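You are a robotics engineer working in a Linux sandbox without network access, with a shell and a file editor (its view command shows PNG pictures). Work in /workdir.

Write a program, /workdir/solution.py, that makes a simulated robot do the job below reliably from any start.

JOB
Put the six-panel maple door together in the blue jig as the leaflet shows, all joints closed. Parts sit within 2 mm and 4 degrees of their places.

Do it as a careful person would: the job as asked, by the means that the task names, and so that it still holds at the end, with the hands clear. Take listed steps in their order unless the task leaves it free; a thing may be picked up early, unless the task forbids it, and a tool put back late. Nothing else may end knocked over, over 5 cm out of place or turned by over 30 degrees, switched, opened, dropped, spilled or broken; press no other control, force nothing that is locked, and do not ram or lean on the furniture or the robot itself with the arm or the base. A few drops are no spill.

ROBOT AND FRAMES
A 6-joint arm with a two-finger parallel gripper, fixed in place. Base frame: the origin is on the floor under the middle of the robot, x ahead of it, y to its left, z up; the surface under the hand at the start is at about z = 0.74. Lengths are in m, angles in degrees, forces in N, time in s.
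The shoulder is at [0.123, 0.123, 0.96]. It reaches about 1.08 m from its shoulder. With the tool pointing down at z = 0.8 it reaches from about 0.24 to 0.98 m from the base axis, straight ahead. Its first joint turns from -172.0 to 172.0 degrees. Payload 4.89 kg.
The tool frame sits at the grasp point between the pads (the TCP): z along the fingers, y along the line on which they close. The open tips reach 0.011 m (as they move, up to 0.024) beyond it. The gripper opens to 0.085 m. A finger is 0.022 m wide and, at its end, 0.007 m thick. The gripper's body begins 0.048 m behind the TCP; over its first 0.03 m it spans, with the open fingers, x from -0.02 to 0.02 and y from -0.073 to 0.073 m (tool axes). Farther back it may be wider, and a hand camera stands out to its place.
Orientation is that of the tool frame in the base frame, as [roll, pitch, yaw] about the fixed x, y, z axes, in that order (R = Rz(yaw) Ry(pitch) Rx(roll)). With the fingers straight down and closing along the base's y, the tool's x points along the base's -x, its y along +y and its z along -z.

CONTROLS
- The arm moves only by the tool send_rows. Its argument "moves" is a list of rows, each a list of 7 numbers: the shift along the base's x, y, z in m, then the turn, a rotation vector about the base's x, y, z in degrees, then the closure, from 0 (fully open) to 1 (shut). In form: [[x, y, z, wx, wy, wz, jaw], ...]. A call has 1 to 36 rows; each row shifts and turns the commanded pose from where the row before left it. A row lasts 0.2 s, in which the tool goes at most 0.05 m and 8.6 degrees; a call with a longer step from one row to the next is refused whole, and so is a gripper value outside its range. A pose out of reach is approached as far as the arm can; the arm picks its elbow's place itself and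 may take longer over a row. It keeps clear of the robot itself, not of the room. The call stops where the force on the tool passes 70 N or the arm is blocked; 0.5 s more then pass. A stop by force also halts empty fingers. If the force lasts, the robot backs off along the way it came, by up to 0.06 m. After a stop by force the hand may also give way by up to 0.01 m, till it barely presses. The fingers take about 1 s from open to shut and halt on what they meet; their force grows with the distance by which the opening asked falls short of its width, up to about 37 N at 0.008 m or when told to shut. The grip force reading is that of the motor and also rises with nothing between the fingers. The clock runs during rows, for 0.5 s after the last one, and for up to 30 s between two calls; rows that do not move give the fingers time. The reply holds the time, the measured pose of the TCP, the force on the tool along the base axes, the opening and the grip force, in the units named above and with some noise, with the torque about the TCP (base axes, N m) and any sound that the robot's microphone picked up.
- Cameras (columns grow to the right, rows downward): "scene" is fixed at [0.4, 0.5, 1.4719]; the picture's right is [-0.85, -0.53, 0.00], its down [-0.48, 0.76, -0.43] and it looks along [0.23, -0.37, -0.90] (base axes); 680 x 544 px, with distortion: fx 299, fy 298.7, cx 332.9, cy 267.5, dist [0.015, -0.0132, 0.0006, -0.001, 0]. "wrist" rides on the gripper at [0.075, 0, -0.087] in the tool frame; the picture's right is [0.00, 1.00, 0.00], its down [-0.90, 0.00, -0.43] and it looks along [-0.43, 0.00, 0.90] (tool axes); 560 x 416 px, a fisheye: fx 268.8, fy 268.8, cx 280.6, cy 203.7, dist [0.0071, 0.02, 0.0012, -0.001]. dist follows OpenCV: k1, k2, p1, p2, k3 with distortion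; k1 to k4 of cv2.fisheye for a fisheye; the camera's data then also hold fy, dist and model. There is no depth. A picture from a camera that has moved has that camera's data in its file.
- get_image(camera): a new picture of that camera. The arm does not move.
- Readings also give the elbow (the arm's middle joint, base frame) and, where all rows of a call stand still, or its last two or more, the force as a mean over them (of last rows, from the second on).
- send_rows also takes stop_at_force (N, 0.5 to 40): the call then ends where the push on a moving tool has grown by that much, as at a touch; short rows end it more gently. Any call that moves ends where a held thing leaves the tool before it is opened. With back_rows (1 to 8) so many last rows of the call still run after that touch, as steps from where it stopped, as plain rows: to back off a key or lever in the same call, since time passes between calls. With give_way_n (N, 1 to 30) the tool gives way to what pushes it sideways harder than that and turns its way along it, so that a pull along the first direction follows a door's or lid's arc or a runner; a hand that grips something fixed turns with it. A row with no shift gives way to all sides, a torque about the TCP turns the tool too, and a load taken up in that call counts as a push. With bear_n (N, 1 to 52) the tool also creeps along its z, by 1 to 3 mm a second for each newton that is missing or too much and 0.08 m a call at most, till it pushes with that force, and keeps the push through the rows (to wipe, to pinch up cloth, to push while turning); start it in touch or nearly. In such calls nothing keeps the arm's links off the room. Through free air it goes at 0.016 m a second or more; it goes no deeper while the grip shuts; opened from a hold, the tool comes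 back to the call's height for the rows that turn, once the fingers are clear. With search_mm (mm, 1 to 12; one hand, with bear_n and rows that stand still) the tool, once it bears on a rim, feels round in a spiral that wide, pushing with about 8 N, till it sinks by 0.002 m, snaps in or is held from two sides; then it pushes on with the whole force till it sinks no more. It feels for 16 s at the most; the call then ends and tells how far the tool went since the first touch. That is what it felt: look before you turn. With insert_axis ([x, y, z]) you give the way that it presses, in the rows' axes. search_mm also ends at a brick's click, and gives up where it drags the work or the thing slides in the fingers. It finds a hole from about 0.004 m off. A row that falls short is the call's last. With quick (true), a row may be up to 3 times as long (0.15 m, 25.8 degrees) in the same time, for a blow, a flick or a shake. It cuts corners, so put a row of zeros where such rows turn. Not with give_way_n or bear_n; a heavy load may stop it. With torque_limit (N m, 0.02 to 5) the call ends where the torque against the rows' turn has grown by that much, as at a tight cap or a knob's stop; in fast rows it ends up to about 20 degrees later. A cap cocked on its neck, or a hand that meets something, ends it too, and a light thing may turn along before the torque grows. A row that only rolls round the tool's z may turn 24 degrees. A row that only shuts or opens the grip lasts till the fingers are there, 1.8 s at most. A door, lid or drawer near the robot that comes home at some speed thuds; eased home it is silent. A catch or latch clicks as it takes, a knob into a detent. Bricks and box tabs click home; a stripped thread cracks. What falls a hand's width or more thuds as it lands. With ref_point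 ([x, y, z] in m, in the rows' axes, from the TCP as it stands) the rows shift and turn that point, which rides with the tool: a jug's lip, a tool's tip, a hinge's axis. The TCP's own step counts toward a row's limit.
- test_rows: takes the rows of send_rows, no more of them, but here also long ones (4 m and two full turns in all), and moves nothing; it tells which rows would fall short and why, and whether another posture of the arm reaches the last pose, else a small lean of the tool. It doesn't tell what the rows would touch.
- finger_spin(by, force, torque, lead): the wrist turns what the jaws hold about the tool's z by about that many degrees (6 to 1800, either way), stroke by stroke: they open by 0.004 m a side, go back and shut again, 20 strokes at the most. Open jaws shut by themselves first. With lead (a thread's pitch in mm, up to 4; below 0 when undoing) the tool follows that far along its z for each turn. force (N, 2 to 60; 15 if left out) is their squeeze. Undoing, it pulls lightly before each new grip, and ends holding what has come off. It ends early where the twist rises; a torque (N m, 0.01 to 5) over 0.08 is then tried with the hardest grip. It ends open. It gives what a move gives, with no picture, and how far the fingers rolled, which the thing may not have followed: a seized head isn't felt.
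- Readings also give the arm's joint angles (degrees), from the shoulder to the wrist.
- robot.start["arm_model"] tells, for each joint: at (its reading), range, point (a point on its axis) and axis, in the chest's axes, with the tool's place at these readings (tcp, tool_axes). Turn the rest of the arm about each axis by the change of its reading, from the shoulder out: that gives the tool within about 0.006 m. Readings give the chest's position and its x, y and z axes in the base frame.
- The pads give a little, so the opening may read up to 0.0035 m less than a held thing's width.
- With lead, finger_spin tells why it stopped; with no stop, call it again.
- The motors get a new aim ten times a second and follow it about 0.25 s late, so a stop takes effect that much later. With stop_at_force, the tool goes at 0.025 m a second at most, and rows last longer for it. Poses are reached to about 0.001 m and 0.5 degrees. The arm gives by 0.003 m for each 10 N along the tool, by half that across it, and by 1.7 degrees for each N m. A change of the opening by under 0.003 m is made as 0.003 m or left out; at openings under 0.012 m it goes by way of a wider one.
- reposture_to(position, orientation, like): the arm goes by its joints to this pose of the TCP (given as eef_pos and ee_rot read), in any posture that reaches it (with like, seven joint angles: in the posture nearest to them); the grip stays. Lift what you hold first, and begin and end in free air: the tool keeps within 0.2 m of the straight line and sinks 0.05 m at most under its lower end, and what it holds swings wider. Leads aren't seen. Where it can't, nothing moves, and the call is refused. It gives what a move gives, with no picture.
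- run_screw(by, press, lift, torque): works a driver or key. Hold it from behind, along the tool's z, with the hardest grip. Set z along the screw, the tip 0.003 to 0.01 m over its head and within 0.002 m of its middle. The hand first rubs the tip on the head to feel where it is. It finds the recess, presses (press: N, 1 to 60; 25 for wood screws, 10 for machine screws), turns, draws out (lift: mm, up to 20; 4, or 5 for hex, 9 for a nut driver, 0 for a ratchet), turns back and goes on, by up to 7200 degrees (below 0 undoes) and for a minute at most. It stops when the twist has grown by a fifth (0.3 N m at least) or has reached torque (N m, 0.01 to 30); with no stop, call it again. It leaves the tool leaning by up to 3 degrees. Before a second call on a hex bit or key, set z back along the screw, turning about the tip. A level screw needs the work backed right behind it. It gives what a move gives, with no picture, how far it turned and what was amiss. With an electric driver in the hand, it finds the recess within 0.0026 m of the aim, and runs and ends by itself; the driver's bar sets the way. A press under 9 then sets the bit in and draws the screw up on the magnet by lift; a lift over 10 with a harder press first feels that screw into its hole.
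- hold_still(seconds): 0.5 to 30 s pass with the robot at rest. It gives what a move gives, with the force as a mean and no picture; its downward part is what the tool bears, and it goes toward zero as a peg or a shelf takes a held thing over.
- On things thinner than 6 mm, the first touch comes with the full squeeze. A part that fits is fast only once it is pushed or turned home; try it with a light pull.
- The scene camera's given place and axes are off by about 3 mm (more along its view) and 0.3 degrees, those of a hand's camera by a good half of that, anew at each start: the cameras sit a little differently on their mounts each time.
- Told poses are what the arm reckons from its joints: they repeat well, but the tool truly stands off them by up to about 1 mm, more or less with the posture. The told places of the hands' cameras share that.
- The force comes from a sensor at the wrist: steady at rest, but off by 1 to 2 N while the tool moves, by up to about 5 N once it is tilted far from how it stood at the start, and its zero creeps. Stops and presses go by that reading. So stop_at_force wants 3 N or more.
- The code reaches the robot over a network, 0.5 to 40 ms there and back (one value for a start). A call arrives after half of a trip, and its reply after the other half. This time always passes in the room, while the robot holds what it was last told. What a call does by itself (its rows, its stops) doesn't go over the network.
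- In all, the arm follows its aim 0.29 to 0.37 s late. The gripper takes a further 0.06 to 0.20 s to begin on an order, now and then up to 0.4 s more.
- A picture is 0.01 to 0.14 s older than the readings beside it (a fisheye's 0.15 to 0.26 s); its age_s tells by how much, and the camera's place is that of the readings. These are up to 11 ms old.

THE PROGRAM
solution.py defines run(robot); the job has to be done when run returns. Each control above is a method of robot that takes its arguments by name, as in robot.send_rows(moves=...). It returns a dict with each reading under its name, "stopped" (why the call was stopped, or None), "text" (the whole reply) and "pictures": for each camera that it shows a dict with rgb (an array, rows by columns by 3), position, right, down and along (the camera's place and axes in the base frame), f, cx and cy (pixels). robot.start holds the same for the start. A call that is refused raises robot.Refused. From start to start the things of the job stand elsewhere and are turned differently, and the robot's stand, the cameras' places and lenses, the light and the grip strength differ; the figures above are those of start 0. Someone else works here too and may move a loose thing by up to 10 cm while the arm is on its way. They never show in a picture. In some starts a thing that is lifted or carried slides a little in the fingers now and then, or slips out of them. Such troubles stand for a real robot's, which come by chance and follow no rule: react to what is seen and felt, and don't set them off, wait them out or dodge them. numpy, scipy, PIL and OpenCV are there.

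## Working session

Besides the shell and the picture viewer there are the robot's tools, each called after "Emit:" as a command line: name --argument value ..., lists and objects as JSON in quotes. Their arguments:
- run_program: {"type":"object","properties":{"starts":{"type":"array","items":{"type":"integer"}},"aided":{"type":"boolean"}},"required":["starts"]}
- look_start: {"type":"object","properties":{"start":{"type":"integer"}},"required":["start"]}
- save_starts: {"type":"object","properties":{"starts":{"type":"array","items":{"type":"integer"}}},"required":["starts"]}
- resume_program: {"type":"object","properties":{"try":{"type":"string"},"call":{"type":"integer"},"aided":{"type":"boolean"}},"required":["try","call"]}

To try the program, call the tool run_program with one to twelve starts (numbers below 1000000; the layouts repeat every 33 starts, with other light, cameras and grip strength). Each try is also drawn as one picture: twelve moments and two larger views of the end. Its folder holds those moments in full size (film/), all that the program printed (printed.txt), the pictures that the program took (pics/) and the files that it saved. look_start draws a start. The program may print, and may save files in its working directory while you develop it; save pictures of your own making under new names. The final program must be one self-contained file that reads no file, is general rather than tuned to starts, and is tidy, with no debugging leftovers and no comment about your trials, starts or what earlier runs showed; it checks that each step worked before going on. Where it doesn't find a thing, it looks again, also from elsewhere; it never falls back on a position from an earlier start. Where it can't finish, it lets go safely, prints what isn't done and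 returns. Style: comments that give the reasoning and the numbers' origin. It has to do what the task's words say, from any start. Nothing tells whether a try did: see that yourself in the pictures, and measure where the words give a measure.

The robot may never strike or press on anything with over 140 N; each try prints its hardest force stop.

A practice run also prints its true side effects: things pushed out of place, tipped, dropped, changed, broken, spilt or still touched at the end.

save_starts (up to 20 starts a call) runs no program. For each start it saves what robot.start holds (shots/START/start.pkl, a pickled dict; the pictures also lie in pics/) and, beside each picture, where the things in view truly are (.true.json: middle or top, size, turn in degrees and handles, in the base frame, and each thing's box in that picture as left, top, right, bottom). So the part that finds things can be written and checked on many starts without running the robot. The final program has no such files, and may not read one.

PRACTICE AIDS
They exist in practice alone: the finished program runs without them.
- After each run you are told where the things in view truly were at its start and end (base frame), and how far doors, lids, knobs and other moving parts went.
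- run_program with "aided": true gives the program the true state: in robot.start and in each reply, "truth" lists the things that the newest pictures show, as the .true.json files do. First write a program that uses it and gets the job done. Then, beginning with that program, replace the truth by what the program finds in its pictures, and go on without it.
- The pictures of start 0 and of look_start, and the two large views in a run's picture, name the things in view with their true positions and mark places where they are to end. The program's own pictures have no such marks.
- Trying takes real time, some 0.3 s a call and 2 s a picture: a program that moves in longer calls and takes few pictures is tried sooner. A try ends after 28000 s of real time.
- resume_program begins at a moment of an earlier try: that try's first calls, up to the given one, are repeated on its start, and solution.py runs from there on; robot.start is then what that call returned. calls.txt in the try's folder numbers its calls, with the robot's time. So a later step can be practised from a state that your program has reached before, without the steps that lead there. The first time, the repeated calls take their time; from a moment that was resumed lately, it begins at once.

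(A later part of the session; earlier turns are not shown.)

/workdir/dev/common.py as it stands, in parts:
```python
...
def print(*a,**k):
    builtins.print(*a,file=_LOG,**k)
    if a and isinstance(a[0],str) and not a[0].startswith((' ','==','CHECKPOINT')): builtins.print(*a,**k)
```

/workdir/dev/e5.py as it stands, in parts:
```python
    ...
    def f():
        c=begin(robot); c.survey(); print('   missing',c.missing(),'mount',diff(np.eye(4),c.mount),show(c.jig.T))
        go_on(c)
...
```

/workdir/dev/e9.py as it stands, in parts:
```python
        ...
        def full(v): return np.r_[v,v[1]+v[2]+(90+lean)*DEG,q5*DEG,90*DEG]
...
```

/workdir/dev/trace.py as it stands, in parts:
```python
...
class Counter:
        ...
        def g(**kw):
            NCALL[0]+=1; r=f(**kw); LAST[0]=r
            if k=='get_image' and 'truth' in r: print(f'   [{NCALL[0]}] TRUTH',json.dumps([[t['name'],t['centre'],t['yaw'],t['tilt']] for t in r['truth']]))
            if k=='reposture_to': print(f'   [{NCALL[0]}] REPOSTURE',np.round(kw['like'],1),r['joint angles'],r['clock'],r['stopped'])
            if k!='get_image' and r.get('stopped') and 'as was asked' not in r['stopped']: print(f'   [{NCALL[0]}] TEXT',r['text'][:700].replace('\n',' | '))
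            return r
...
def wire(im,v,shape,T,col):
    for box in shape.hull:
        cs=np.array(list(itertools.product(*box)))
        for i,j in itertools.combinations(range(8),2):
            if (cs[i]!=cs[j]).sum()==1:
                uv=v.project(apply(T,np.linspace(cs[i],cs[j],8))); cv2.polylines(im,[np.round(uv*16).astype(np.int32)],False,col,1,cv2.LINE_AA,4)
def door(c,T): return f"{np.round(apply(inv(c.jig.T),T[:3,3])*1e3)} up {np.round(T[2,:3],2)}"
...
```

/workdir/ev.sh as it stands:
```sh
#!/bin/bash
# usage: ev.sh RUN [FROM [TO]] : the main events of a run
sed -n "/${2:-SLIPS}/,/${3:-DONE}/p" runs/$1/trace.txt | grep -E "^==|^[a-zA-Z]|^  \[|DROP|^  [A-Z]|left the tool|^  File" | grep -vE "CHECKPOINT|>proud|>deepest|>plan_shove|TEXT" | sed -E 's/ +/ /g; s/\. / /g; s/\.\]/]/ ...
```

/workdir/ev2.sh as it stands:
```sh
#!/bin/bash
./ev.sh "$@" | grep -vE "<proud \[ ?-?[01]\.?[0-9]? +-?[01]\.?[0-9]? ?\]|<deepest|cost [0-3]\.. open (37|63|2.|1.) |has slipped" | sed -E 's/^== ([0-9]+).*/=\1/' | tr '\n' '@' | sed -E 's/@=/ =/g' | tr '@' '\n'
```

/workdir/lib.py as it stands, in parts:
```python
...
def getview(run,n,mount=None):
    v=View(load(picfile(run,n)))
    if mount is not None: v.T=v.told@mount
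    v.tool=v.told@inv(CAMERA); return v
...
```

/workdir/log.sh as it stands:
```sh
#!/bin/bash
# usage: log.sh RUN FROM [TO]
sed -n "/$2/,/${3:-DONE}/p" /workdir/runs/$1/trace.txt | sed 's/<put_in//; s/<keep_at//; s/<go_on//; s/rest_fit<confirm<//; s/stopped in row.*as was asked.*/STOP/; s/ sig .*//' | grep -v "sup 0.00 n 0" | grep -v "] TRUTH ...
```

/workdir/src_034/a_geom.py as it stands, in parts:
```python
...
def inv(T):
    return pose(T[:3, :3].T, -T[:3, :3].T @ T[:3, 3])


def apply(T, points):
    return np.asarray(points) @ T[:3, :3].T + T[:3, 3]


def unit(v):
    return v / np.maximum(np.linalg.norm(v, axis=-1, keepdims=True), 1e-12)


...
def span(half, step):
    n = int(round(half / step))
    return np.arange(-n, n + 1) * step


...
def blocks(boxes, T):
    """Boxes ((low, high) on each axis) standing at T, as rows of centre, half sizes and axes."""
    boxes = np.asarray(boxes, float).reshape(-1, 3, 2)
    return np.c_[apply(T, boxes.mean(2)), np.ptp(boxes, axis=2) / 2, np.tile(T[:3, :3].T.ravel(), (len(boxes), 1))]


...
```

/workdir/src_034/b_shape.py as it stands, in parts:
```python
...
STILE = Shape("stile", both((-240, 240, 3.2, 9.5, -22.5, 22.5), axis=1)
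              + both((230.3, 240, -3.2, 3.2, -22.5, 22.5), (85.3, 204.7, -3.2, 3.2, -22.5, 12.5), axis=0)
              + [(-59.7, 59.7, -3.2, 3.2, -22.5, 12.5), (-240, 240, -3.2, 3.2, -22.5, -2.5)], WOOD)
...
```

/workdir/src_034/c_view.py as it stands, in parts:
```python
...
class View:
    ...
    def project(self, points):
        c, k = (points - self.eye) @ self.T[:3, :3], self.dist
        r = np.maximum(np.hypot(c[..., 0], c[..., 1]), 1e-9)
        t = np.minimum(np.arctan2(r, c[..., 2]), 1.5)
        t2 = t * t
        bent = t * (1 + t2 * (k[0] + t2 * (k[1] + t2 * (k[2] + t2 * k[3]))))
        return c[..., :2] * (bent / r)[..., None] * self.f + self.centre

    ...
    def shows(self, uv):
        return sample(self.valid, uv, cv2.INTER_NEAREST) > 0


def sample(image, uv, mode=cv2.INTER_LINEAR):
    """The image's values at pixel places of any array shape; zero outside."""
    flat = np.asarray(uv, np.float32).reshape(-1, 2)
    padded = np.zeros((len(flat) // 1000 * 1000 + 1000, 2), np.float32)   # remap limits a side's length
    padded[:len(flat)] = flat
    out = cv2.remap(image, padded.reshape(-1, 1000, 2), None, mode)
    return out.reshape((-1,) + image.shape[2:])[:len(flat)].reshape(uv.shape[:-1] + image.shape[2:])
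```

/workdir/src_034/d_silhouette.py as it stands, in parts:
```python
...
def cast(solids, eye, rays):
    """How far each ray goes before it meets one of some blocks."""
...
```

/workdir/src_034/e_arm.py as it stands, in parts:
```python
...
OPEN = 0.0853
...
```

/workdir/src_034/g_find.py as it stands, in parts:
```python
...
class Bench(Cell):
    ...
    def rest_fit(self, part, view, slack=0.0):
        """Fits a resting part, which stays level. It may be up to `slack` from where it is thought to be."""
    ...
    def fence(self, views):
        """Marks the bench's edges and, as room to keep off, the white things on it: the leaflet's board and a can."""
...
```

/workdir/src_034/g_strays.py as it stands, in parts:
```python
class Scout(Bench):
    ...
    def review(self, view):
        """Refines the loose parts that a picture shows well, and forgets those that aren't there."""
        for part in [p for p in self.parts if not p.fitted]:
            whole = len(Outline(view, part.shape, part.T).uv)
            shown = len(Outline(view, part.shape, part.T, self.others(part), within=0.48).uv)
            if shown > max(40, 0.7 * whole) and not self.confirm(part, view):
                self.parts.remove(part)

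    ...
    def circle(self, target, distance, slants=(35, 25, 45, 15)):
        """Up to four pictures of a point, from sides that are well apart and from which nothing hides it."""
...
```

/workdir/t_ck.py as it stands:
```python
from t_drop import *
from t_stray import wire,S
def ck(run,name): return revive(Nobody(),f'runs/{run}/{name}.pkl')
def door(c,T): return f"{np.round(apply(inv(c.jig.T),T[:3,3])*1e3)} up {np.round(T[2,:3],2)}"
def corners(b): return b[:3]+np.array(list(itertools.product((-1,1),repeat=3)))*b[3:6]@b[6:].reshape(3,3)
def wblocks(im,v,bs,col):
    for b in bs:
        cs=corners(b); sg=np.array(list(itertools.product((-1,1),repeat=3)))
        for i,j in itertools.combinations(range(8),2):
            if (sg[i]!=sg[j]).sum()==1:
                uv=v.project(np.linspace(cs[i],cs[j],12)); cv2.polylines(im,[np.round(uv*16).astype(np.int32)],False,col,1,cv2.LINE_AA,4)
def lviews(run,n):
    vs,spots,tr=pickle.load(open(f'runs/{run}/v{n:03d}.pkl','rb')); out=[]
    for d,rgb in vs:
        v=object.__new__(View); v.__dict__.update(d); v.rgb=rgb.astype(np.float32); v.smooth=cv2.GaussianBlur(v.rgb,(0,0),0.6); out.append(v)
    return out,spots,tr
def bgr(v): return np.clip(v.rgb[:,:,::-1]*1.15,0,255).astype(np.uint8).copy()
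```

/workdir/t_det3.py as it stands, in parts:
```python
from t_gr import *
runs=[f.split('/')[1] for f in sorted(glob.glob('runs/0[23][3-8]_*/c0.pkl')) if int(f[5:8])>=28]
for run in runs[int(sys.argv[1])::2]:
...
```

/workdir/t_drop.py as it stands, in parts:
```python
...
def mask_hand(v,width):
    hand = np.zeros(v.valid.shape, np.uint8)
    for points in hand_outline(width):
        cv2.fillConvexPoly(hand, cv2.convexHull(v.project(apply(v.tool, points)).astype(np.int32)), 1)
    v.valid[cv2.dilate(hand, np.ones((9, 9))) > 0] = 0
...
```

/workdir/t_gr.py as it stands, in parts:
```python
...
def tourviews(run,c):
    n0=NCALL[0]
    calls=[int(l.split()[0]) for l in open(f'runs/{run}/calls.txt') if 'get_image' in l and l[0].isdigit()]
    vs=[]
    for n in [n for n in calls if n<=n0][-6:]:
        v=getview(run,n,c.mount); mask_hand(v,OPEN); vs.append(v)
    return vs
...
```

View /workdir/runs/034_start168/z111_locate.png

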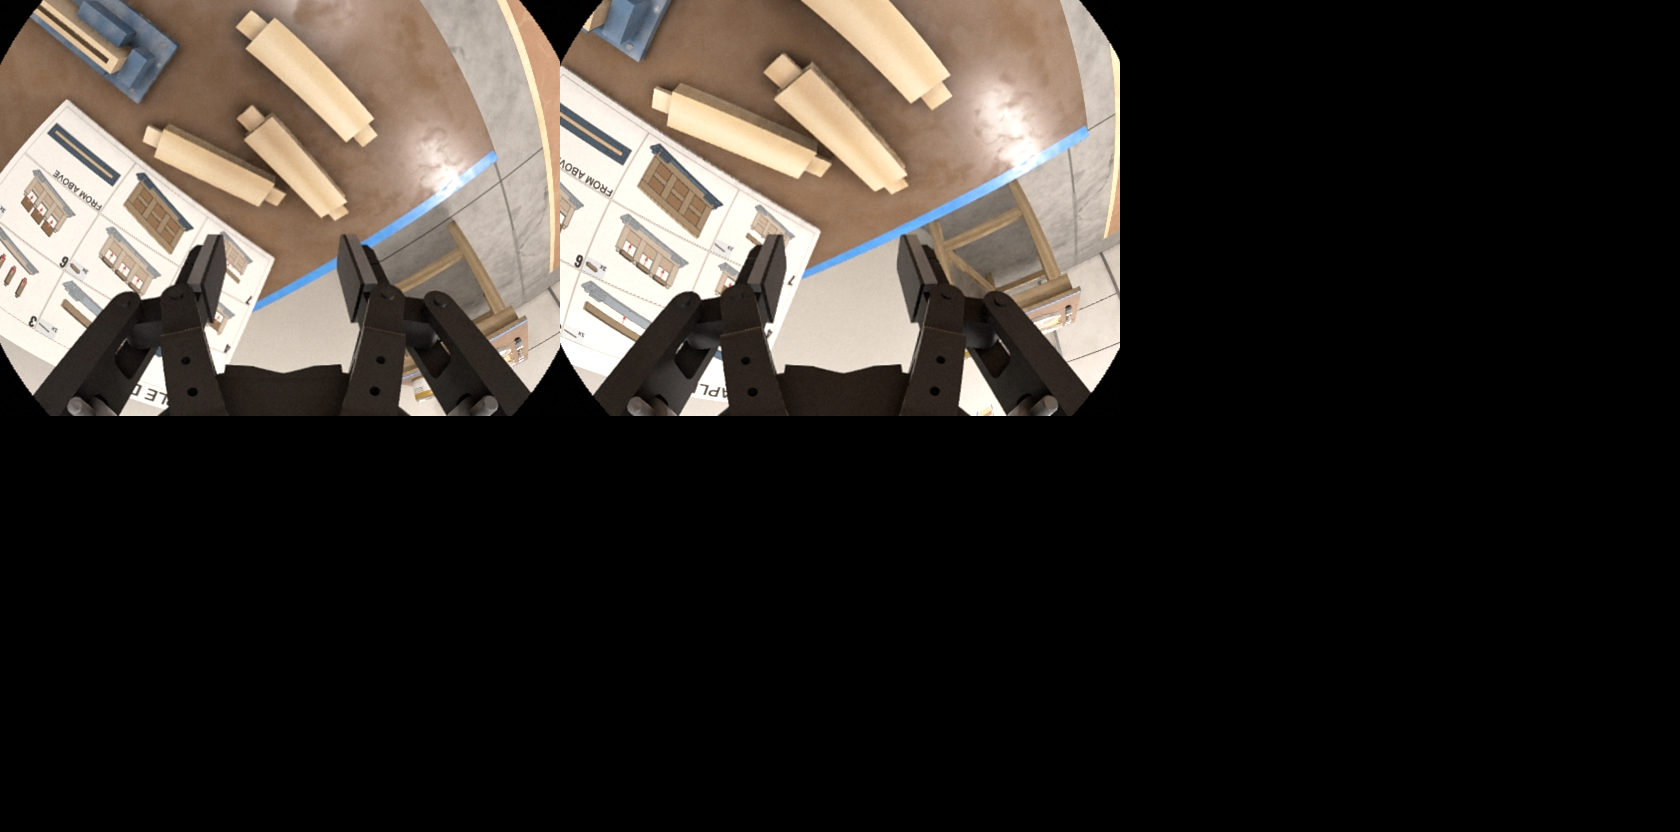

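```bash
cd /workdir && cat > /tmp/a.py <<'E'
from t_gr import *
run='034_start183'
c=ck(run,'c0'); vs=tourviews(run,c)
ims=[]
for v in vs:
    im=bgr(v)
    for p in c.parts: wire(im,v,p.shape,p.T,(0,255,0))
    wblocks(im,v,np.vstack(c.white),(255,0,0))
    uv=v.project(np.c_[np.vstack([np.linspace(a,b,30) for a,b in zip(c.ground,np.roll(c.ground,1,0))]),np.full(120,c.bench)])
    for q in uv: cv2.circle(im,tuple(int(x) for x in q),1,(0,0,255),-1)
    ims.append(im)
cv2.imwrite('view/a.png',np.vstack([np.hstack(ims[:3]),np.hstack(ims[3:6])]))
for p in c.parts: print(p.shape.name,door(c,p.T),p.T[:3,3])
print(apply(inv(c.jig.T),np.c_[c.ground,np.zeros(4)]))
E
PYTHONPATH=. python3 /tmp/a.py
```

```text
Traceback (most recent call last):
  File "/tmp/a.py", line 1, in <module>
    from t_gr import *
  File "/workdir/t_gr.py", line 1, in <module>
    from t_ck import *
  File "/workdir/t_ck.py", line 1, in <module>
    from t_drop import *
  File "/workdir/t_drop.py", line 1, in <module>
    from lib import *
  File "/workdir/lib.py", line 2, in <module>
    exec(''.join(open(p).read() for p in sorted(glob.glob('/workdir/src/[a-y]_*.py'))))
    ~~~~^^^^^^^^^^^^^^^^^^^^^^^^^^^^^^^^^^^^^^^^^^^^^^^^^^^^^^^^^^^^^^^^^^^^^^^^^^^^^^^
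  File "<string>", line 5, in <module>
ModuleNotFoundError: No module named 'cv2'
```

View /workdir/view/a.png

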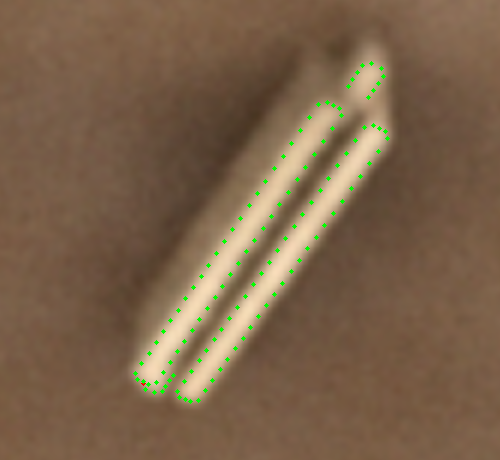

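```bash
cd /workdir && cat > py.sh <<'E'
#!/bin/bash
cd /workdir; PYTHONPATH=/workdir:$PYTHONPATH python3 "$@"
E
chmod +x py.sh; ./py.sh /tmp/a.py
```

```text
stile [ -4. 211.  23.] up [ 0.  0. -1.] [0.53 0.15 0.76]
stile [ 15. 114.  23.] up [ 0. -0.  1.] [0.63 0.17 0.76]
middle rail [424. -17.   9.] up [0. 1. 0.] [0.76 0.57 0.75]
middle rail [398.  46.   9.] up [0. 1. 0.] [0.69 0.55 0.75]
middle rail [453. 115.   9.] up [0. 1. 0.] [0.63 0.6  0.75]
panel [-371.   -2.   50.] up [0. 0. 1.] [ 0.74 -0.22  0.79]
panel [-373.  158.   50.] up [0. 0. 1.] [ 0.58 -0.22  0.79]
panel [-372.  118.   50.] up [0. 0. 1.] [ 0.62 -0.22  0.79]
panel [-372.   78.   50.] up [0. 0. 1.] [ 0.66 -0.22  0.79]
panel [-373.  198.   50.] up [0. 0. 1.] [ 0.54 -0.22  0.79]
panel [-371.   38.   50.] up [0. 0. 1.] [ 0.7  -0.22  0.79]
muntin [-485.   17.   15.] up [0. 0. 1.] [ 0.72 -0.33  0.76]
muntin [-569.  166.   15.] up [0. 0. 1.] [ 0.57 -0.42  0.76]
muntin [-615.   -4.   15.] up [0. 0. 1.] [ 0.74 -0.47  0.76]
[[-0.68 -0.44 -0.74]
 [ 0.21 -0.44 -0.74]
 [ 0.21  0.28 -0.74]
 [-0.68  0.28 -0.74]]
```

View /workdir/view/a.png

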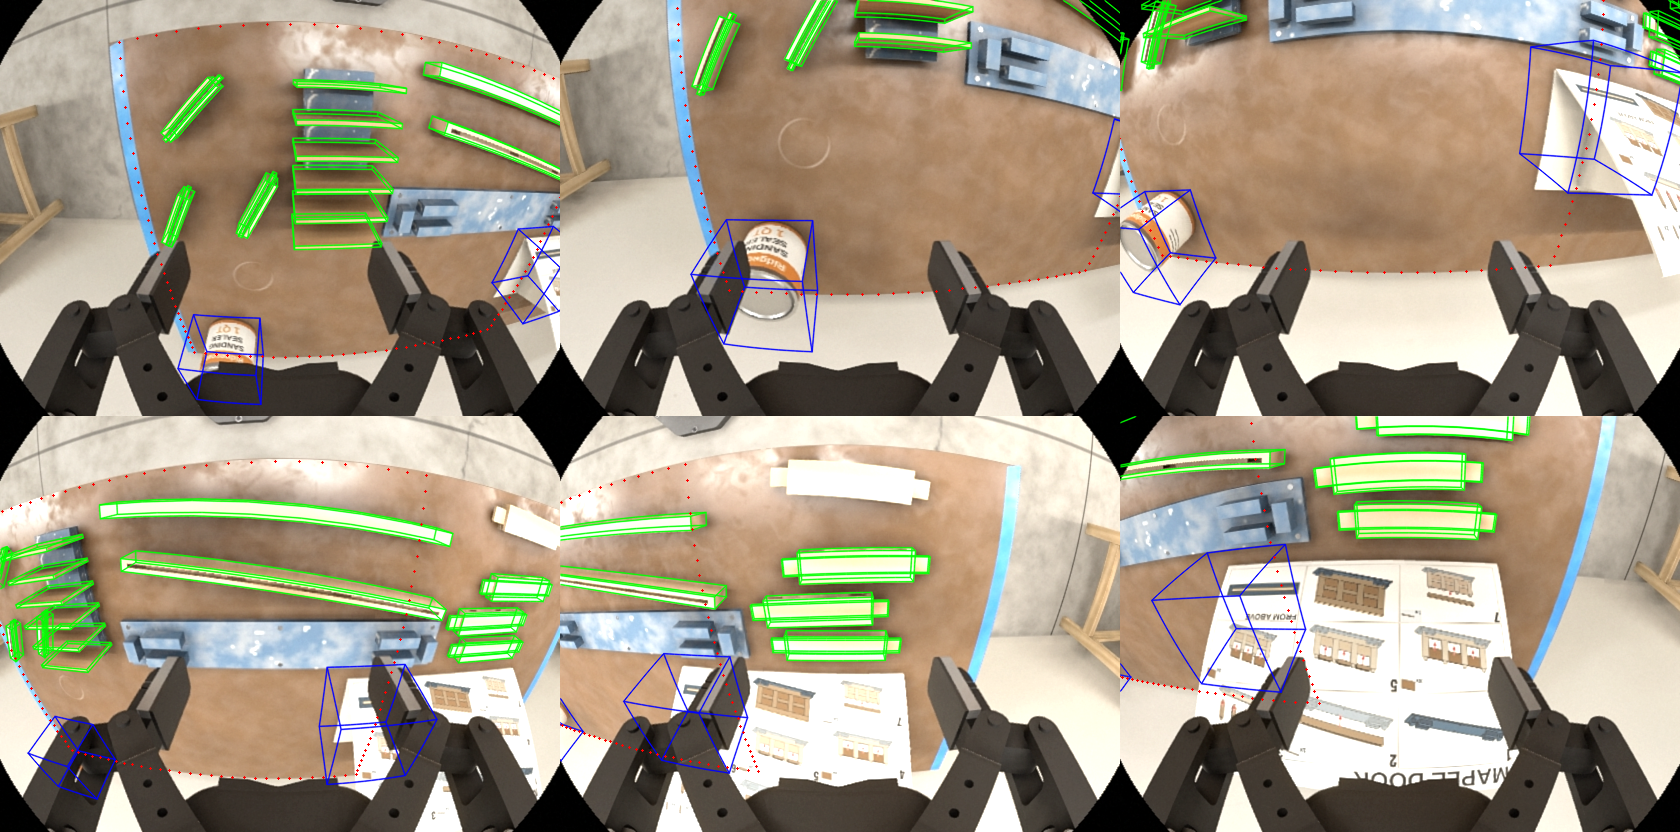

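```bash
cd /workdir && cat > /tmp/a.py <<'E'
from t_gr import *
runs=[f.split('/')[1] for f in sorted(glob.glob('runs/0[23][3-8]_*/c0.pkl')) if int(f[5:8])>=28]
ims=[]
for run in runs:
    c=ck(run,'c0'); vs=tourviews(run,c); c.white=[]
    grid = np.dstack(np.meshgrid(span(0.9, 0.005), span(0.6, 0.005), 0.0))
    points, blues, covered = apply(c.jig.T, grid), [], False
    for view in vs:
        uv, rays = view.project(points), unit(points - view.eye)
        shown = view.shows(uv) & (rays[..., 2] < -0.45)
        wood = np.isfinite(cast([p.blocks() for p in c.parts], view.eye, rays))
        blues.append(np.ma.masked_where(~shown | wood, np.log(sample(view.smooth, uv) + 2) @ [-1, 0, 1]))
    blue = np.ma.median(np.ma.stack(blues), 0)
    blue = (blue - np.ma.median(blue[np.linalg.norm(grid, axis=2) < 0.3]))
    im=cv2.applyColorMap(np.clip((blue.filled(0)+0.2)*255/0.9,0,255).astype(np.uint8),cv2.COLORMAP_JET); im[blue.mask]=0
    c.fence(vs); g=apply(inv(c.jig.T),np.c_[c.ground,np.zeros(4)])[:,:2]
    cv2.polylines(im,[((g+[.9,.6])/.005).astype(np.int32)],True,(255,255,255),1)
    cv2.putText(im,run[-3:],(3,14),0,0.5,(255,255,255),1)
    ims.append(im[10:200,20:340]); print(run[-3:],np.round(g.min(0),2),np.round(g.max(0),2),len(c.white),end=' | ')
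while len(ims)%6: ims.append(0*ims[0])
cv2.imwrite('view/a.png',np.vstack([np.hstack(ims[i:i+6]) for i in range(0,len(ims),6)]))
E
./py.sh /tmp/a.py; ./log.sh 034_start183 "== 0" "pick middle" | grep -E "fit (verify|identify|choices)|OFF|forget|LOCATE|proud" | head -40
```

```text
100 [-0.67 -0.44] [0.67 0.28] 2 | 101 [-0.67 -0.44] [0.67 0.28] 2 | 102 [-0.67 -0.44] [0.67 0.28] 2 | 103 [-0.68 -0.44] [0.67 0.28] 2 | 104 [-0.67 -0.44] [0.67 0.28] 2 | 105 [-0.68 -0.44] [0.67 0.28] 2 | 106 [-0.67 -0.43] [0.67 0.28] 2 | 109 [-0.67 -0.44] [0.67 0.27] 2 | 110 [-0.67 -0.44] [0.67 0.28] 2 | 111 [-0.7  -0.44] [0.67 0.27] 2 | 113 [-0.67 -0.43] [0.67 0.28] 2 | t99 [-0.71 -0.44] [0.67 0.28] 2 | 132 [-0.68 -0.44] [0.67 0.28] 2 | 133 [-0.67 -0.43] [0.67 0.28] 2 | 134 [-0.67 -0.43] [0.67 0.28] 2 | 135 [-0.67 -0.44] [0.67 0.28] 2 | 136 [-0.67 -0.44] [0.67 0.28] 2 | 137 [-0.67 -0.44] [0.67 0.28] 2 | 138 [-0.7  -0.44] [0.67 0.28] 2 | 139 [-0.67 -0.44] [0.67 0.28] 2 | 142 [-0.67 -0.44] [0.67 0.27] 2 | 143 [-0.67 -0.43] [0.67 0.28] 2 | 144 [-0.67 -0.44] [0.67 0.27] 2 | 146 [-0.67 -0.44] [0.67 0.27] 2 | 165 [-0.67 -0.44] [0.67 0.27] 2 | 166 [-0.67 -0.44] [0.67 0.28] 2 | 167 [-0.67 -0.43] [0.67 0.28] 2 | 168 [-0.67 -0.43] [0.67 0.28] 2 | 169 [-0.68 -0.45] [0.67 0.28] 2 | 170 [-0.67 -0.44] [0.67 0.28] 2 | 171 [-0.7  -0.45] [0.67 0.28] 2 | 172 [-0.67 -0.43] [0.67 0.28] 2 | 175 [-0.67 -0.44] [0.67 0.28] 2 | 180 [-0.7  -0.44] [0.67 0.28] 2 | 181 [-0.67 -0.43] [0.67 0.28] 2 | 183 [-0.68 -0.44] [0.21 0.28] 2 |    [64] fit verify<pick stile [ 0.18  0.08 -0.18][-0.   -0.02  0.04] sup 0.90 n 496 sc 0.89
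   [67] fit verify<pick stile [-0.53 -0.24 -0.31][ 0.   -0.01 -0.02] sup 1.00 n 288 sc 0.91
   [69] fit verify<pick stile [-0.04  0.15 -0.03][-0.   -0.01 -0.03] sup 1.00 n 230 sc 0.86
  [86] >proud lower stile
   [88] fit proud<inspect stile [ 0.73  0.17 -0.46][0.14 0.04 0.14] sup 1.00 n 487 sc 0.95
  [88] <proud [-0.3 -0.6] 0s
   [157] fit identify<choi middle rail [-0.66 -0.62 -0.03][-0.    0.03  0.01] sup 0.77 n 144 sc 0.82
   [157] fit identify<choi middle rail [-2.17 -0.63 -0.03][-0.    0.03  0.01] sup 0.77 n 144 sc 0.82
   [159] fit identify<choi middle rail [-0.93 -0.78  0.82][0.01 0.15 0.01] sup 0.85 n 161 sc 0.83
   [163] fit identify<choi middle rail [-0.04 -0.34  0.12][-0.01 -0.08 -0.02] sup 0.73 n 131 sc 0.73
   [163] fit identify<choi middle rail [-0.04 -0.34  0.12][-0.01 -0.08 -0.02] sup 0.73 n 131 sc 0.73
   [165] fit identify<choi middle rail [-0.04 -0.19 -0.34][-0.02 -0.25 -0.02] sup 0.74 n 136 sc 0.72
   [165] fit identify<choi middle rail [-0.04 -0.19 -0.34][-0.02 -0.25 -0.02] sup 0.74 n 136 sc 0.72
   [167] fit identify<choi middle rail [ 0.08 -0.43 -0.15][-0.    0.04 -0.02] sup 0.73 n 136 sc 0.72
   [167] fit identify<choi middle rail [ 0.08 -0.43 -0.15][-0.    0.04 -0.02] sup 0.73 n 136 sc 0.72
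   [169] fit identify<choi middle rail [ 0.23 -0.19  0.14][-0.01  0.11 -0.02] sup 0.74 n 137 sc 0.75
   [169] fit identify<choi middle rail [ 0.23 -0.19  0.14][-0.01  0.11 -0.02] sup 0.74 n 137 sc 0.75
```

View /workdir/view/a.png

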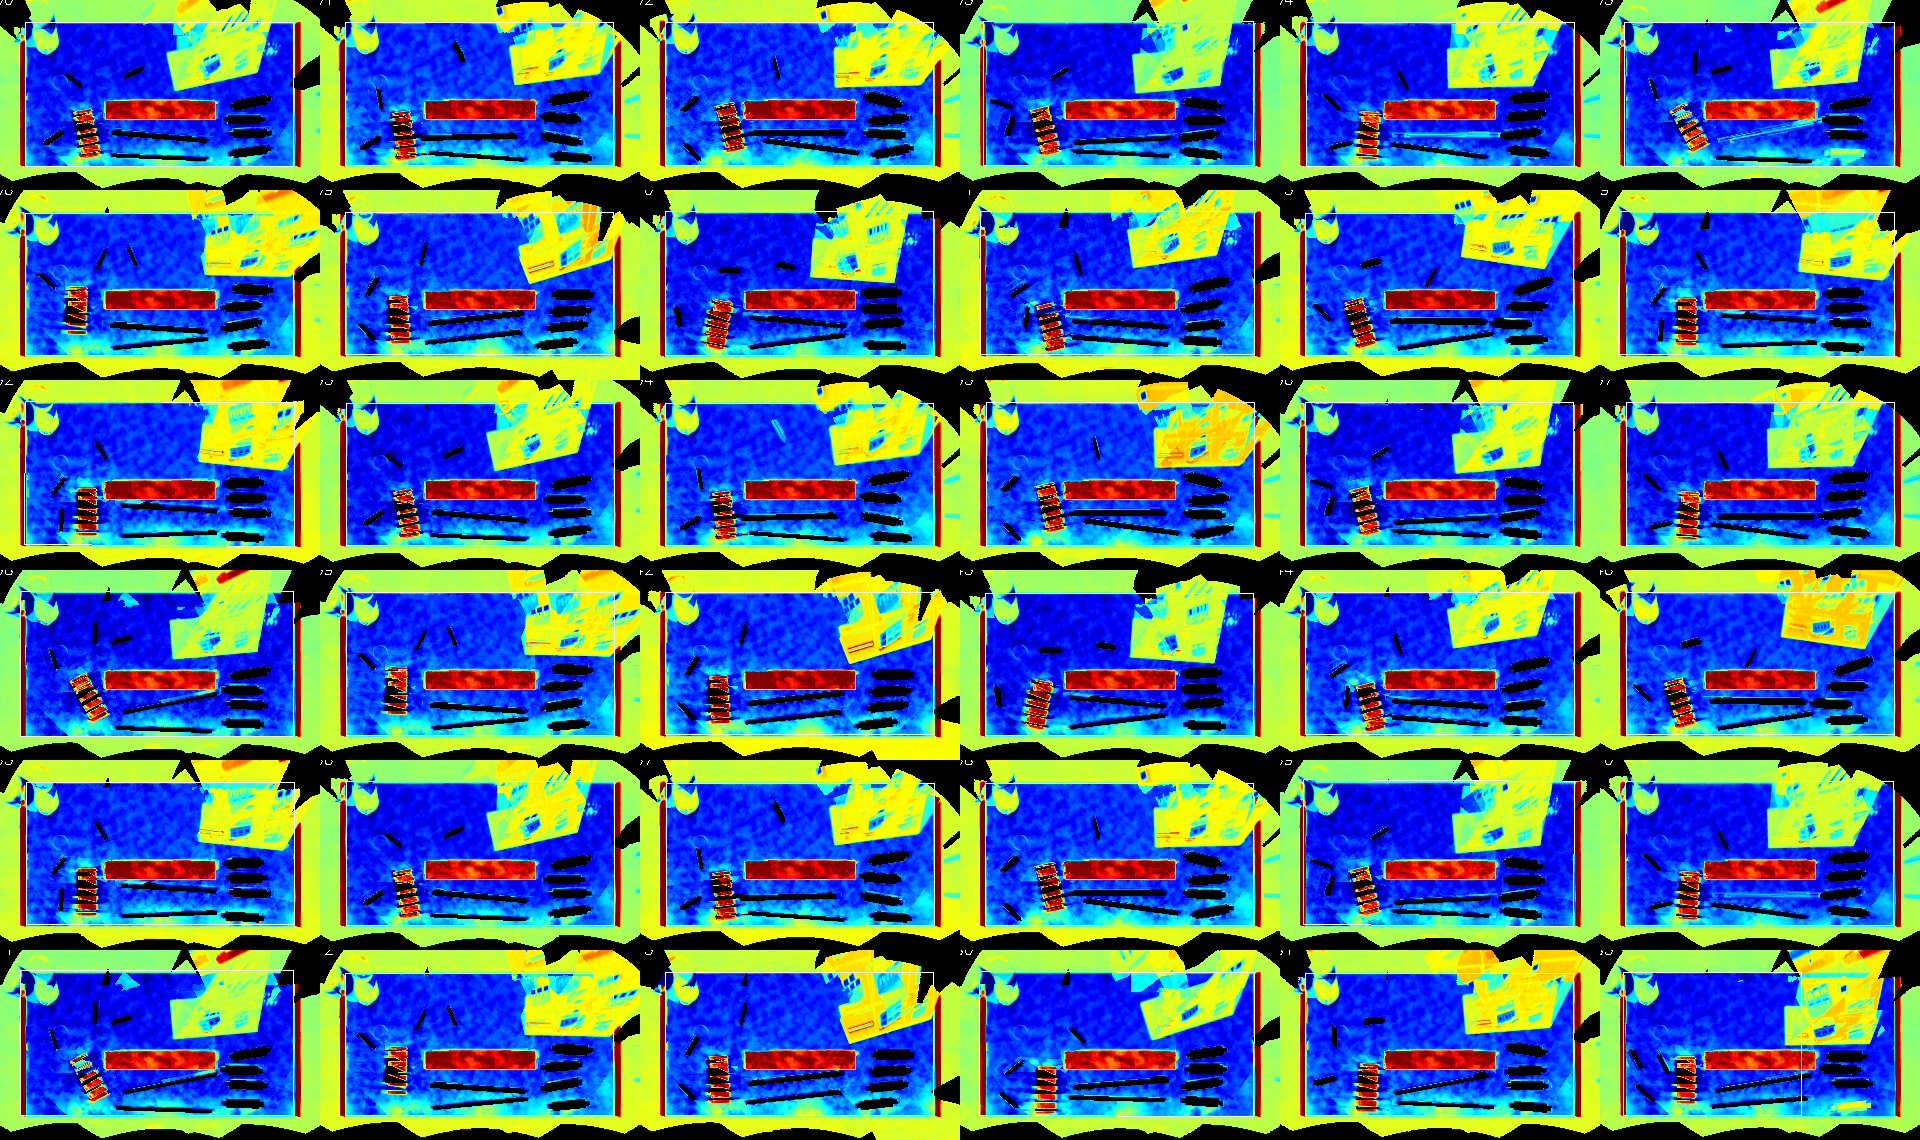

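```bash
cd /workdir && cat > t_rev.py <<'E'
from t_gr import *
def allviews(run,c,a,b):
    calls=[int(l.split()[0]) for l in open(f'runs/{run}/calls.txt') if 'get_image' in l and l[0].isdigit()]
    for n in calls:
        if a<n<=b:
            v=getview(run,n,c.mount); mask_hand(v,OPEN); yield n,v
if __name__=='__main__':
    run='034_start183'; c=ck(run,'c0'); ims=[]
    for n,v in list(allviews(run,c,26,62))+list(allviews(run,c,88,156)):
        old=list(c.parts); c.review(v)
        for p in old:
            if p not in c.parts:
                f=c.rest_fit(p,v); print(n,p.shape.name,door(c,p.T),f'{f.support:.2f} {f.score:.2f} {f.count}')
                if n<62 or p.shape is not STILE:
                    im=bgr(v); wire(im,v,p.shape,p.T,(0,255,0)); ims.append(im)
        c.parts=old
    ims=ims[:6]
    while len(ims)<6: ims.append(0*ims[0])
    cv2.imwrite('view/a.png',np.vstack([np.hstack(ims[:3]),np.hstack(ims[3:6])]))
E
./py.sh t_rev.py
```

```text
94 stile [ 15. 114.  23.] up [ 0. -0.  1.] 0.00 0.00 0
98 stile [ 15. 114.  23.] up [ 0. -0.  1.] 0.00 0.01 16
102 stile [ 15. 114.  23.] up [ 0. -0.  1.] 0.00 0.00 1
111 stile [ 15. 114.  23.] up [ 0. -0.  1.] 0.00 0.00 2
113 stile [ 15. 114.  23.] up [ 0. -0.  1.] 0.00 0.00 3
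116 stile [ 15. 114.  23.] up [ 0. -0.  1.] 0.00 0.00 1
118 stile [ 15. 114.  23.] up [ 0. -0.  1.] 0.00 0.01 18
118 middle rail [398.  46.   9.] up [0. 1. 0.] 0.27 0.31 39
122 stile [ 15. 114.  23.] up [ 0. -0.  1.] 0.09 0.10 47
124 panel [-371.   -3.   50.] up [0. 0. 1.] 0.49 0.50 25
130 stile [ 15. 114.  23.] up [ 0. -0.  1.] 0.02 0.02 12
132 middle rail [424. -17.   9.] up [0. 1. 0.] 0.11 0.24 69
134 stile [ 15. 114.  23.] up [ 0. -0.  1.] 0.00 0.00 4
136 stile [ 15. 114.  23.] up [ 0. -0.  1.] 0.00 0.00 0
144 stile [ 15. 114.  23.] up [ 0. -0.  1.] 0.00 0.00 0
146 stile [ 15. 114.  23.] up [ 0. -0.  1.] 0.00 0.00 0
148 stile [ 15. 114.  23.] up [ 0. -0.  1.] 0.00 0.00 3
150 stile [ 15. 114.  23.] up [ 0. -0.  1.] 0.00 0.01 17
150 middle rail [398.  46.   9.] up [0. 1. 0.] 0.29 0.34 44
154 stile [ 15. 114.  23.] up [ 0. -0.  1.] 0.09 0.08 44
```

View /workdir/view/a.png

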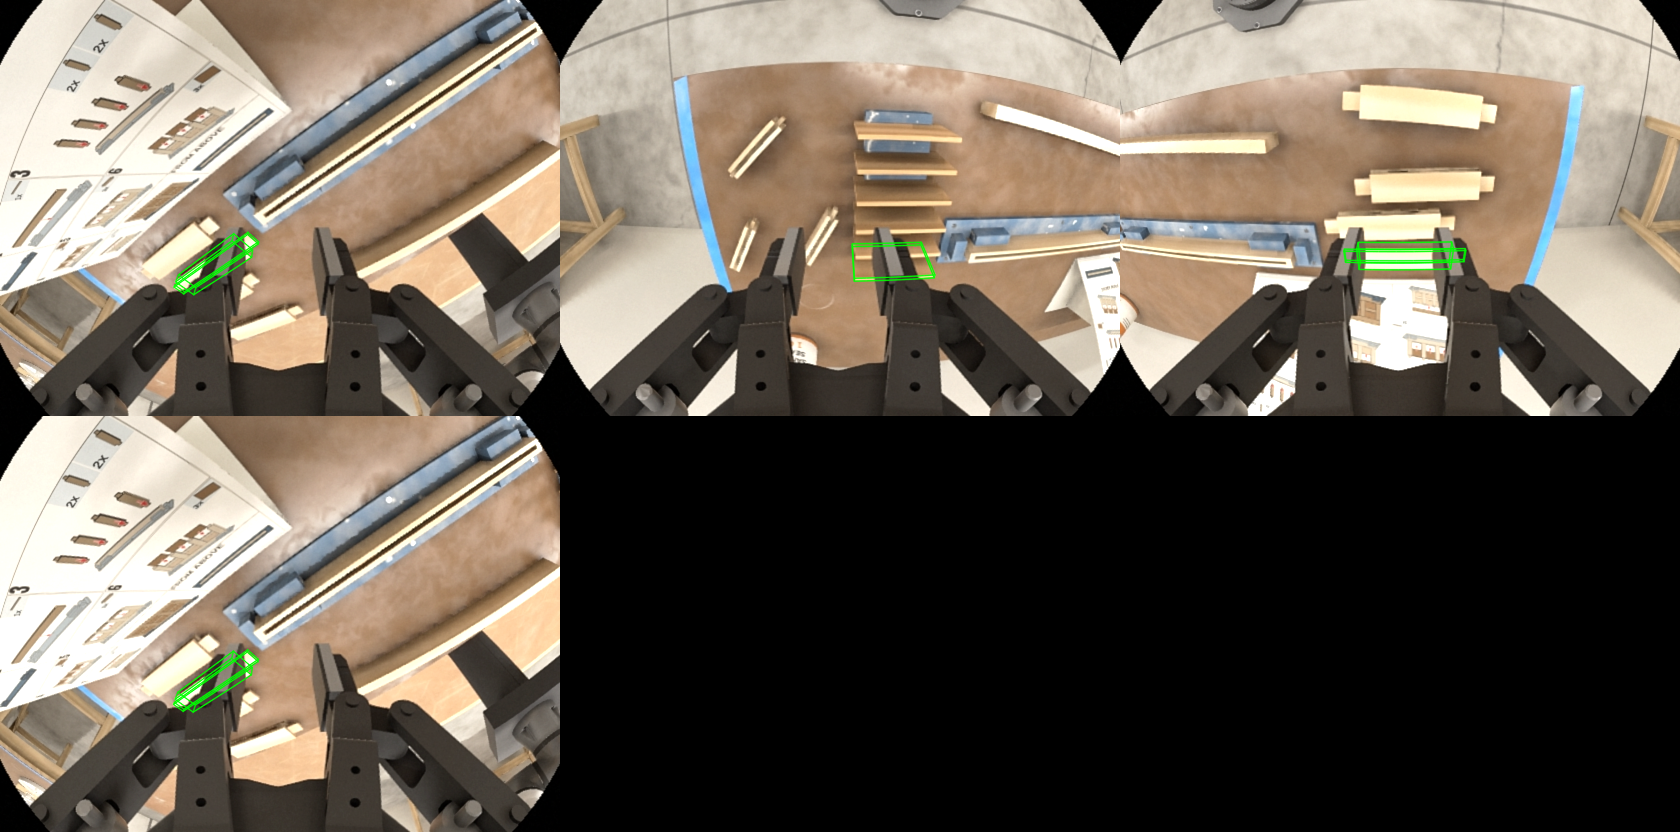

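```bash
cd /workdir && cat > t_rev.py <<'E'
from t_gr import *
def allviews(run,c,a,b,width):
    calls=[int(l.split()[0]) for l in open(f'runs/{run}/calls.txt') if 'get_image' in l and l[0].isdigit()]
    for n in calls:
        if a<n<=b:
            v=getview(run,n,c.mount); mask_hand(v,width); yield n,v
if __name__=='__main__':
    run='034_start183'; c=ck(run,'c1'); ims=[]; print(c.arm.width)
    for n,v in allviews(run,c,88,156,c.arm.width):
        old=list(c.parts); c.review(v)
        for p in old:
            if p not in c.parts:
                f=c.rest_fit(p,v); print(n,p.shape.name,door(c,p.T),f'{f.support:.2f} {f.score:.2f} {f.count}')
                im=bgr(v); wire(im,v,p.shape,p.T,(0,255,0)); ims.append(im)
        c.parts=old
    for k in ('c1','l211'):
        print([(p.shape.name,door(c,p.T)) for p in ck(run,k).parts if p.shape.kind=='rail'])
    for n,v in allviews(run,c,172,175,0.063): ims.append(bgr(v))
    ims=ims[:6]
    while len(ims)<6: ims.append(0*ims[0])
    cv2.imwrite('view/a.png',np.vstack([np.hstack(ims[:3]),np.hstack(ims[3:6])]))
E
./py.sh t_rev.py; grep -E "^ +\[17[0-9]\]" runs/034_start183/trace.txt | grep -v TRUTH | cut -c1-400
```

```text
0.0332
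118 middle rail [424. -18.   9.] up [0. 1. 0.] 0.52 0.54 44
150 middle rail [424. -18.   9.] up [-0.  1.  0.] 0.51 0.53 41
[('middle rail', '[424. -18.   9.] up [0. 1. 0.]'), ('middle rail', '[399.  45.   9.] up [0. 1. 0.]'), ('middle rail', '[453. 115.   9.] up [0. 1. 0.]')]
[('middle rail', '[454. 115.   9.] up [0. 1. 0.]'), ('middle rail', '[398.  46.   9.] up [0. 1. 0.]'), ('middle rail', '[424. -18.   9.] up [0. 1. 0.]')]
   [170] pick<move_over err [-0.2  0.4 -0.1] F [ 0.8  1.5 -0.2] Tq [-0.2   0.12  0.01] w 63.1  
   [173] fit rest_fit<confirm<verify<pick middle rail [-0.37 -0.48  0.05][-0.   -0.05  0.  ] sup 1.00 n 103 sc 0.97
   [174] pick<move_over err [-0.4 -0.1 -0.5] F [ 0.1 -0.1 -0.2] Tq [-0.03  0.05  0.01] w 63.1  
   [175] fit rest_fit<confirm<verify<pick middle rail [-0.31 -0.51 -0.44][-0.01  0.   -0.  ] sup 1.00 n 97 sc 0.95
   [176] pick<move_over err [0.  0.5 6.5] F [-0.2  1.1  1. ] Tq [-0.12 -0.   -0.01] w 63.1 stopped in row 9: the force on the tool changed by as much as was asked; the commanded pose now lies on the row's line, as far along as the tool got 
   [177] pick<move_over err [ 0.  -0.2  0.1] F [-0.2  1.1  0.9] Tq [-0.12 -0.03  0.  ] w 63.1  
   [178] pick<move_over err [-0.1  0.3 -0.3] F [-0.6  0.3 -0.3] Tq [-0.07 -0.13 -0.01] w 63.1  
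  [178] >forget middle rail [398.  45.   9.] up [0. 1. 0.]
  [178] >search_door [398.  45.   9.]
```

View /workdir/view/a.png

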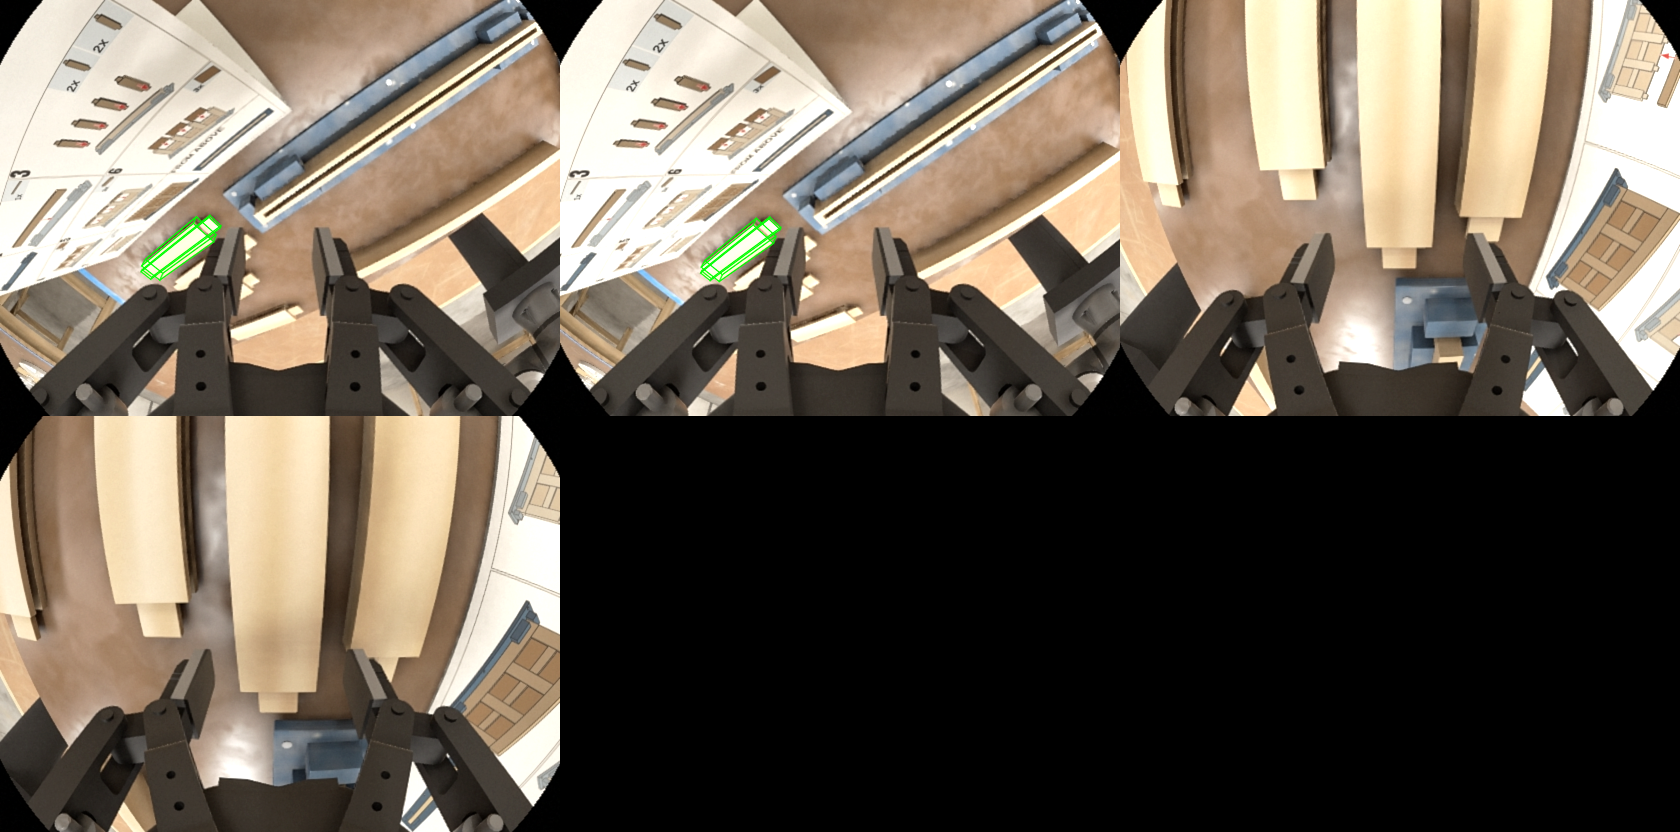

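```bash
cd /workdir && ./ev2.sh 034_start172 "== 0" | cut -c1-220 | head -70; ls runs/034_start172/*locate*
```

```text
=0
 [40] LOCATE ['panel'] 5 views at [-395 151 53] -> panel [-417 151 50] up [-0 0 1] level err [-0.1 0.5 -0.8] tilt 0 22s
 [52] >forget stile [-15 143 82] up [-0 -0 1]
 [53] >search_door [-15 143 82]
 [64] LOCATE ['stile'] 5 views at [-14 146 48] -> stile [-15 143 23] up [-0 0 1] level err [-0.4 0.5 0 ] tilt 0 47s =1
 [97] >move_over muntin [-142 -219 15] up [0 0 1]
 [105] >set_down [-50 100 15] up [0 0 1]
 [112] <move_over True 3s =2 =3 =4 =5 =6 =7 =8 =9 =10 =11 =12
 [513] >forget panel [0 26 357] up [-0 -0 1]
 [514] >search_door [0 26 357]
 [523] LOCATE ['panel'] 3 views at [0 -0 225] -> panel [-26 17 52] up [-0.01 0.19 0.98] err [0.6 -1 -1.3] tilt 11 14s
 [529] LOCATE ['panel'] 3 views at [-28 48 55] -> panel [-26 17 53] up [-0.01 0.2 0.98] err [0.1 -0.5 -0.2] tilt 11 9s
 [529] >move_over panel [-26 17 53] up [-0.01 0.2 0.98]
 [529] <move_over False 3s
 [529] >shove panel [-26 17 53] up [-0.01 0.2 0.98]
 [529] <plan_shove None 37s
 [529] >move_over panel [-26 17 53] up [-0.01 0.2 0.98]
 [529] <move_over False 3s =13
 [566] >move_over panel [-26 17 53] up [-0.01 0.2 0.98]
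 [566] <move_over False 3s
 [566] >shove panel [-26 17 53] up [-0.01 0.2 0.98]
 [566] <plan_shove None 37s
 [566] >move_over panel [-26 17 53] up [-0.01 0.2 0.98]
 [566] <move_over False 3s
 [566] >shove panel [-26 17 53] up [-0.01 0.2 0.98]
 [566] <plan_shove None 38s
 [566] >forget panel [-26 17 53] up [-0.01 0.2 0.98]
the hand can't get at a panel
 [566] >search_door [-26 17 53]
 [576] LOCATE ['panel'] 5 views at [-33 39 60] -> panel [-26 18 53] up [-0.01 0.19 0.98] err [-0.2 -0.3 -0.1] tilt 11 17s
 [576] >move_over panel [-26 18 53] up [-0.01 0.19 0.98]
 [576] <move_over False 4s
 [576] >shove panel [-26 18 53] up [-0.01 0.19 0.98]
 [576] <plan_shove None 39s
 [576] >move_over panel [-26 18 53] up [-0.01 0.19 0.98]
 [576] <move_over False 4s
 [576] >shove panel [-26 18 53] up [-0.01 0.19 0.98]
 [576] <plan_shove None 42s
 [576] >forget panel [-26 18 53] up [-0.01 0.19 0.98]
the hand can't get at a panel
 [576] >search_door [-26 18 53]
 [588] LOCATE ['panel'] 5 views at [-32 39 60] -> panel [-25 17 53] up [-0.01 0.19 0.98] err [-0.2 -0.2 -0.2] tilt 11 18s
 [588] >move_over panel [-25 17 53] up [-0.01 0.19 0.98]
 [588] <move_over False 4s
 [588] >shove panel [-25 17 53] up [-0.01 0.19 0.98]
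 [588] <plan_shove None 40s
 [588] >move_over panel [-25 17 53] up [-0.01 0.19 0.98]
 [588] <move_over False 4s
 [588] >shove panel [-25 17 53] up [-0.01 0.19 0.98]
 [588] <plan_shove None 44s
 [588] >forget panel [-25 17 53] up [-0.01 0.19 0.98]
the hand can't get at a panel
 [588] >search_door [-25 17 53]
 [599] LOCATE ['panel'] 5 views at [-32 38 60] -> panel [-26 17 53] up [-0.01 0.19 0.98] err [-0.1 -0.3 -0.2] tilt 11 19s
 [599] >move_over panel [-26 17 53] up [-0.01 0.19 0.98]
 [599] <move_over False 4s
 [599] >shove panel [-26 17 53] up [-0.01 0.19 0.98]
 [599] <plan_shove None 44s
 [599] >move_over panel [-26 17 53] up [-0.01 0.19 0.98]
 [599] <move_over False 4s
 [599] >shove panel [-26 17 53] up [-0.01 0.19 0.98]
 [599] <plan_shove None 45s
 [599] >forget panel [-26 17 53] up [-0.01 0.19 0.98]
the hand can't get at a panel
 [599] >search_door [-26 17 53]
 [610] LOCATE ['panel'] 5 views at [-33 38 59] -> panel [-25 17 53] up [-0.01 0.19 0.98] err [-0.1 -0.3 -0.1] tilt 11 16s
 [610] >move_over panel [-25 17 53] up [-0.01 0.19 0.98]
 [610] <move_over False 4s
 [610] >shove panel [-25 17 53] up [-0.01 0.19 0.98]
 [610] <plan_shove None 40s
runs/034_start172/z040_locate.png
runs/034_start172/z064_locate.png
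runs/034_start172/z523_locate.png
runs/034_start172/z529_locate.png
runs/034_start172/z576_locate.png
runs/034_start172/z588_locate.png
runs/034_start172/z599_locate.png
runs/034_start172/z610_locate.png
runs/034_start172/z620_locate.png
```

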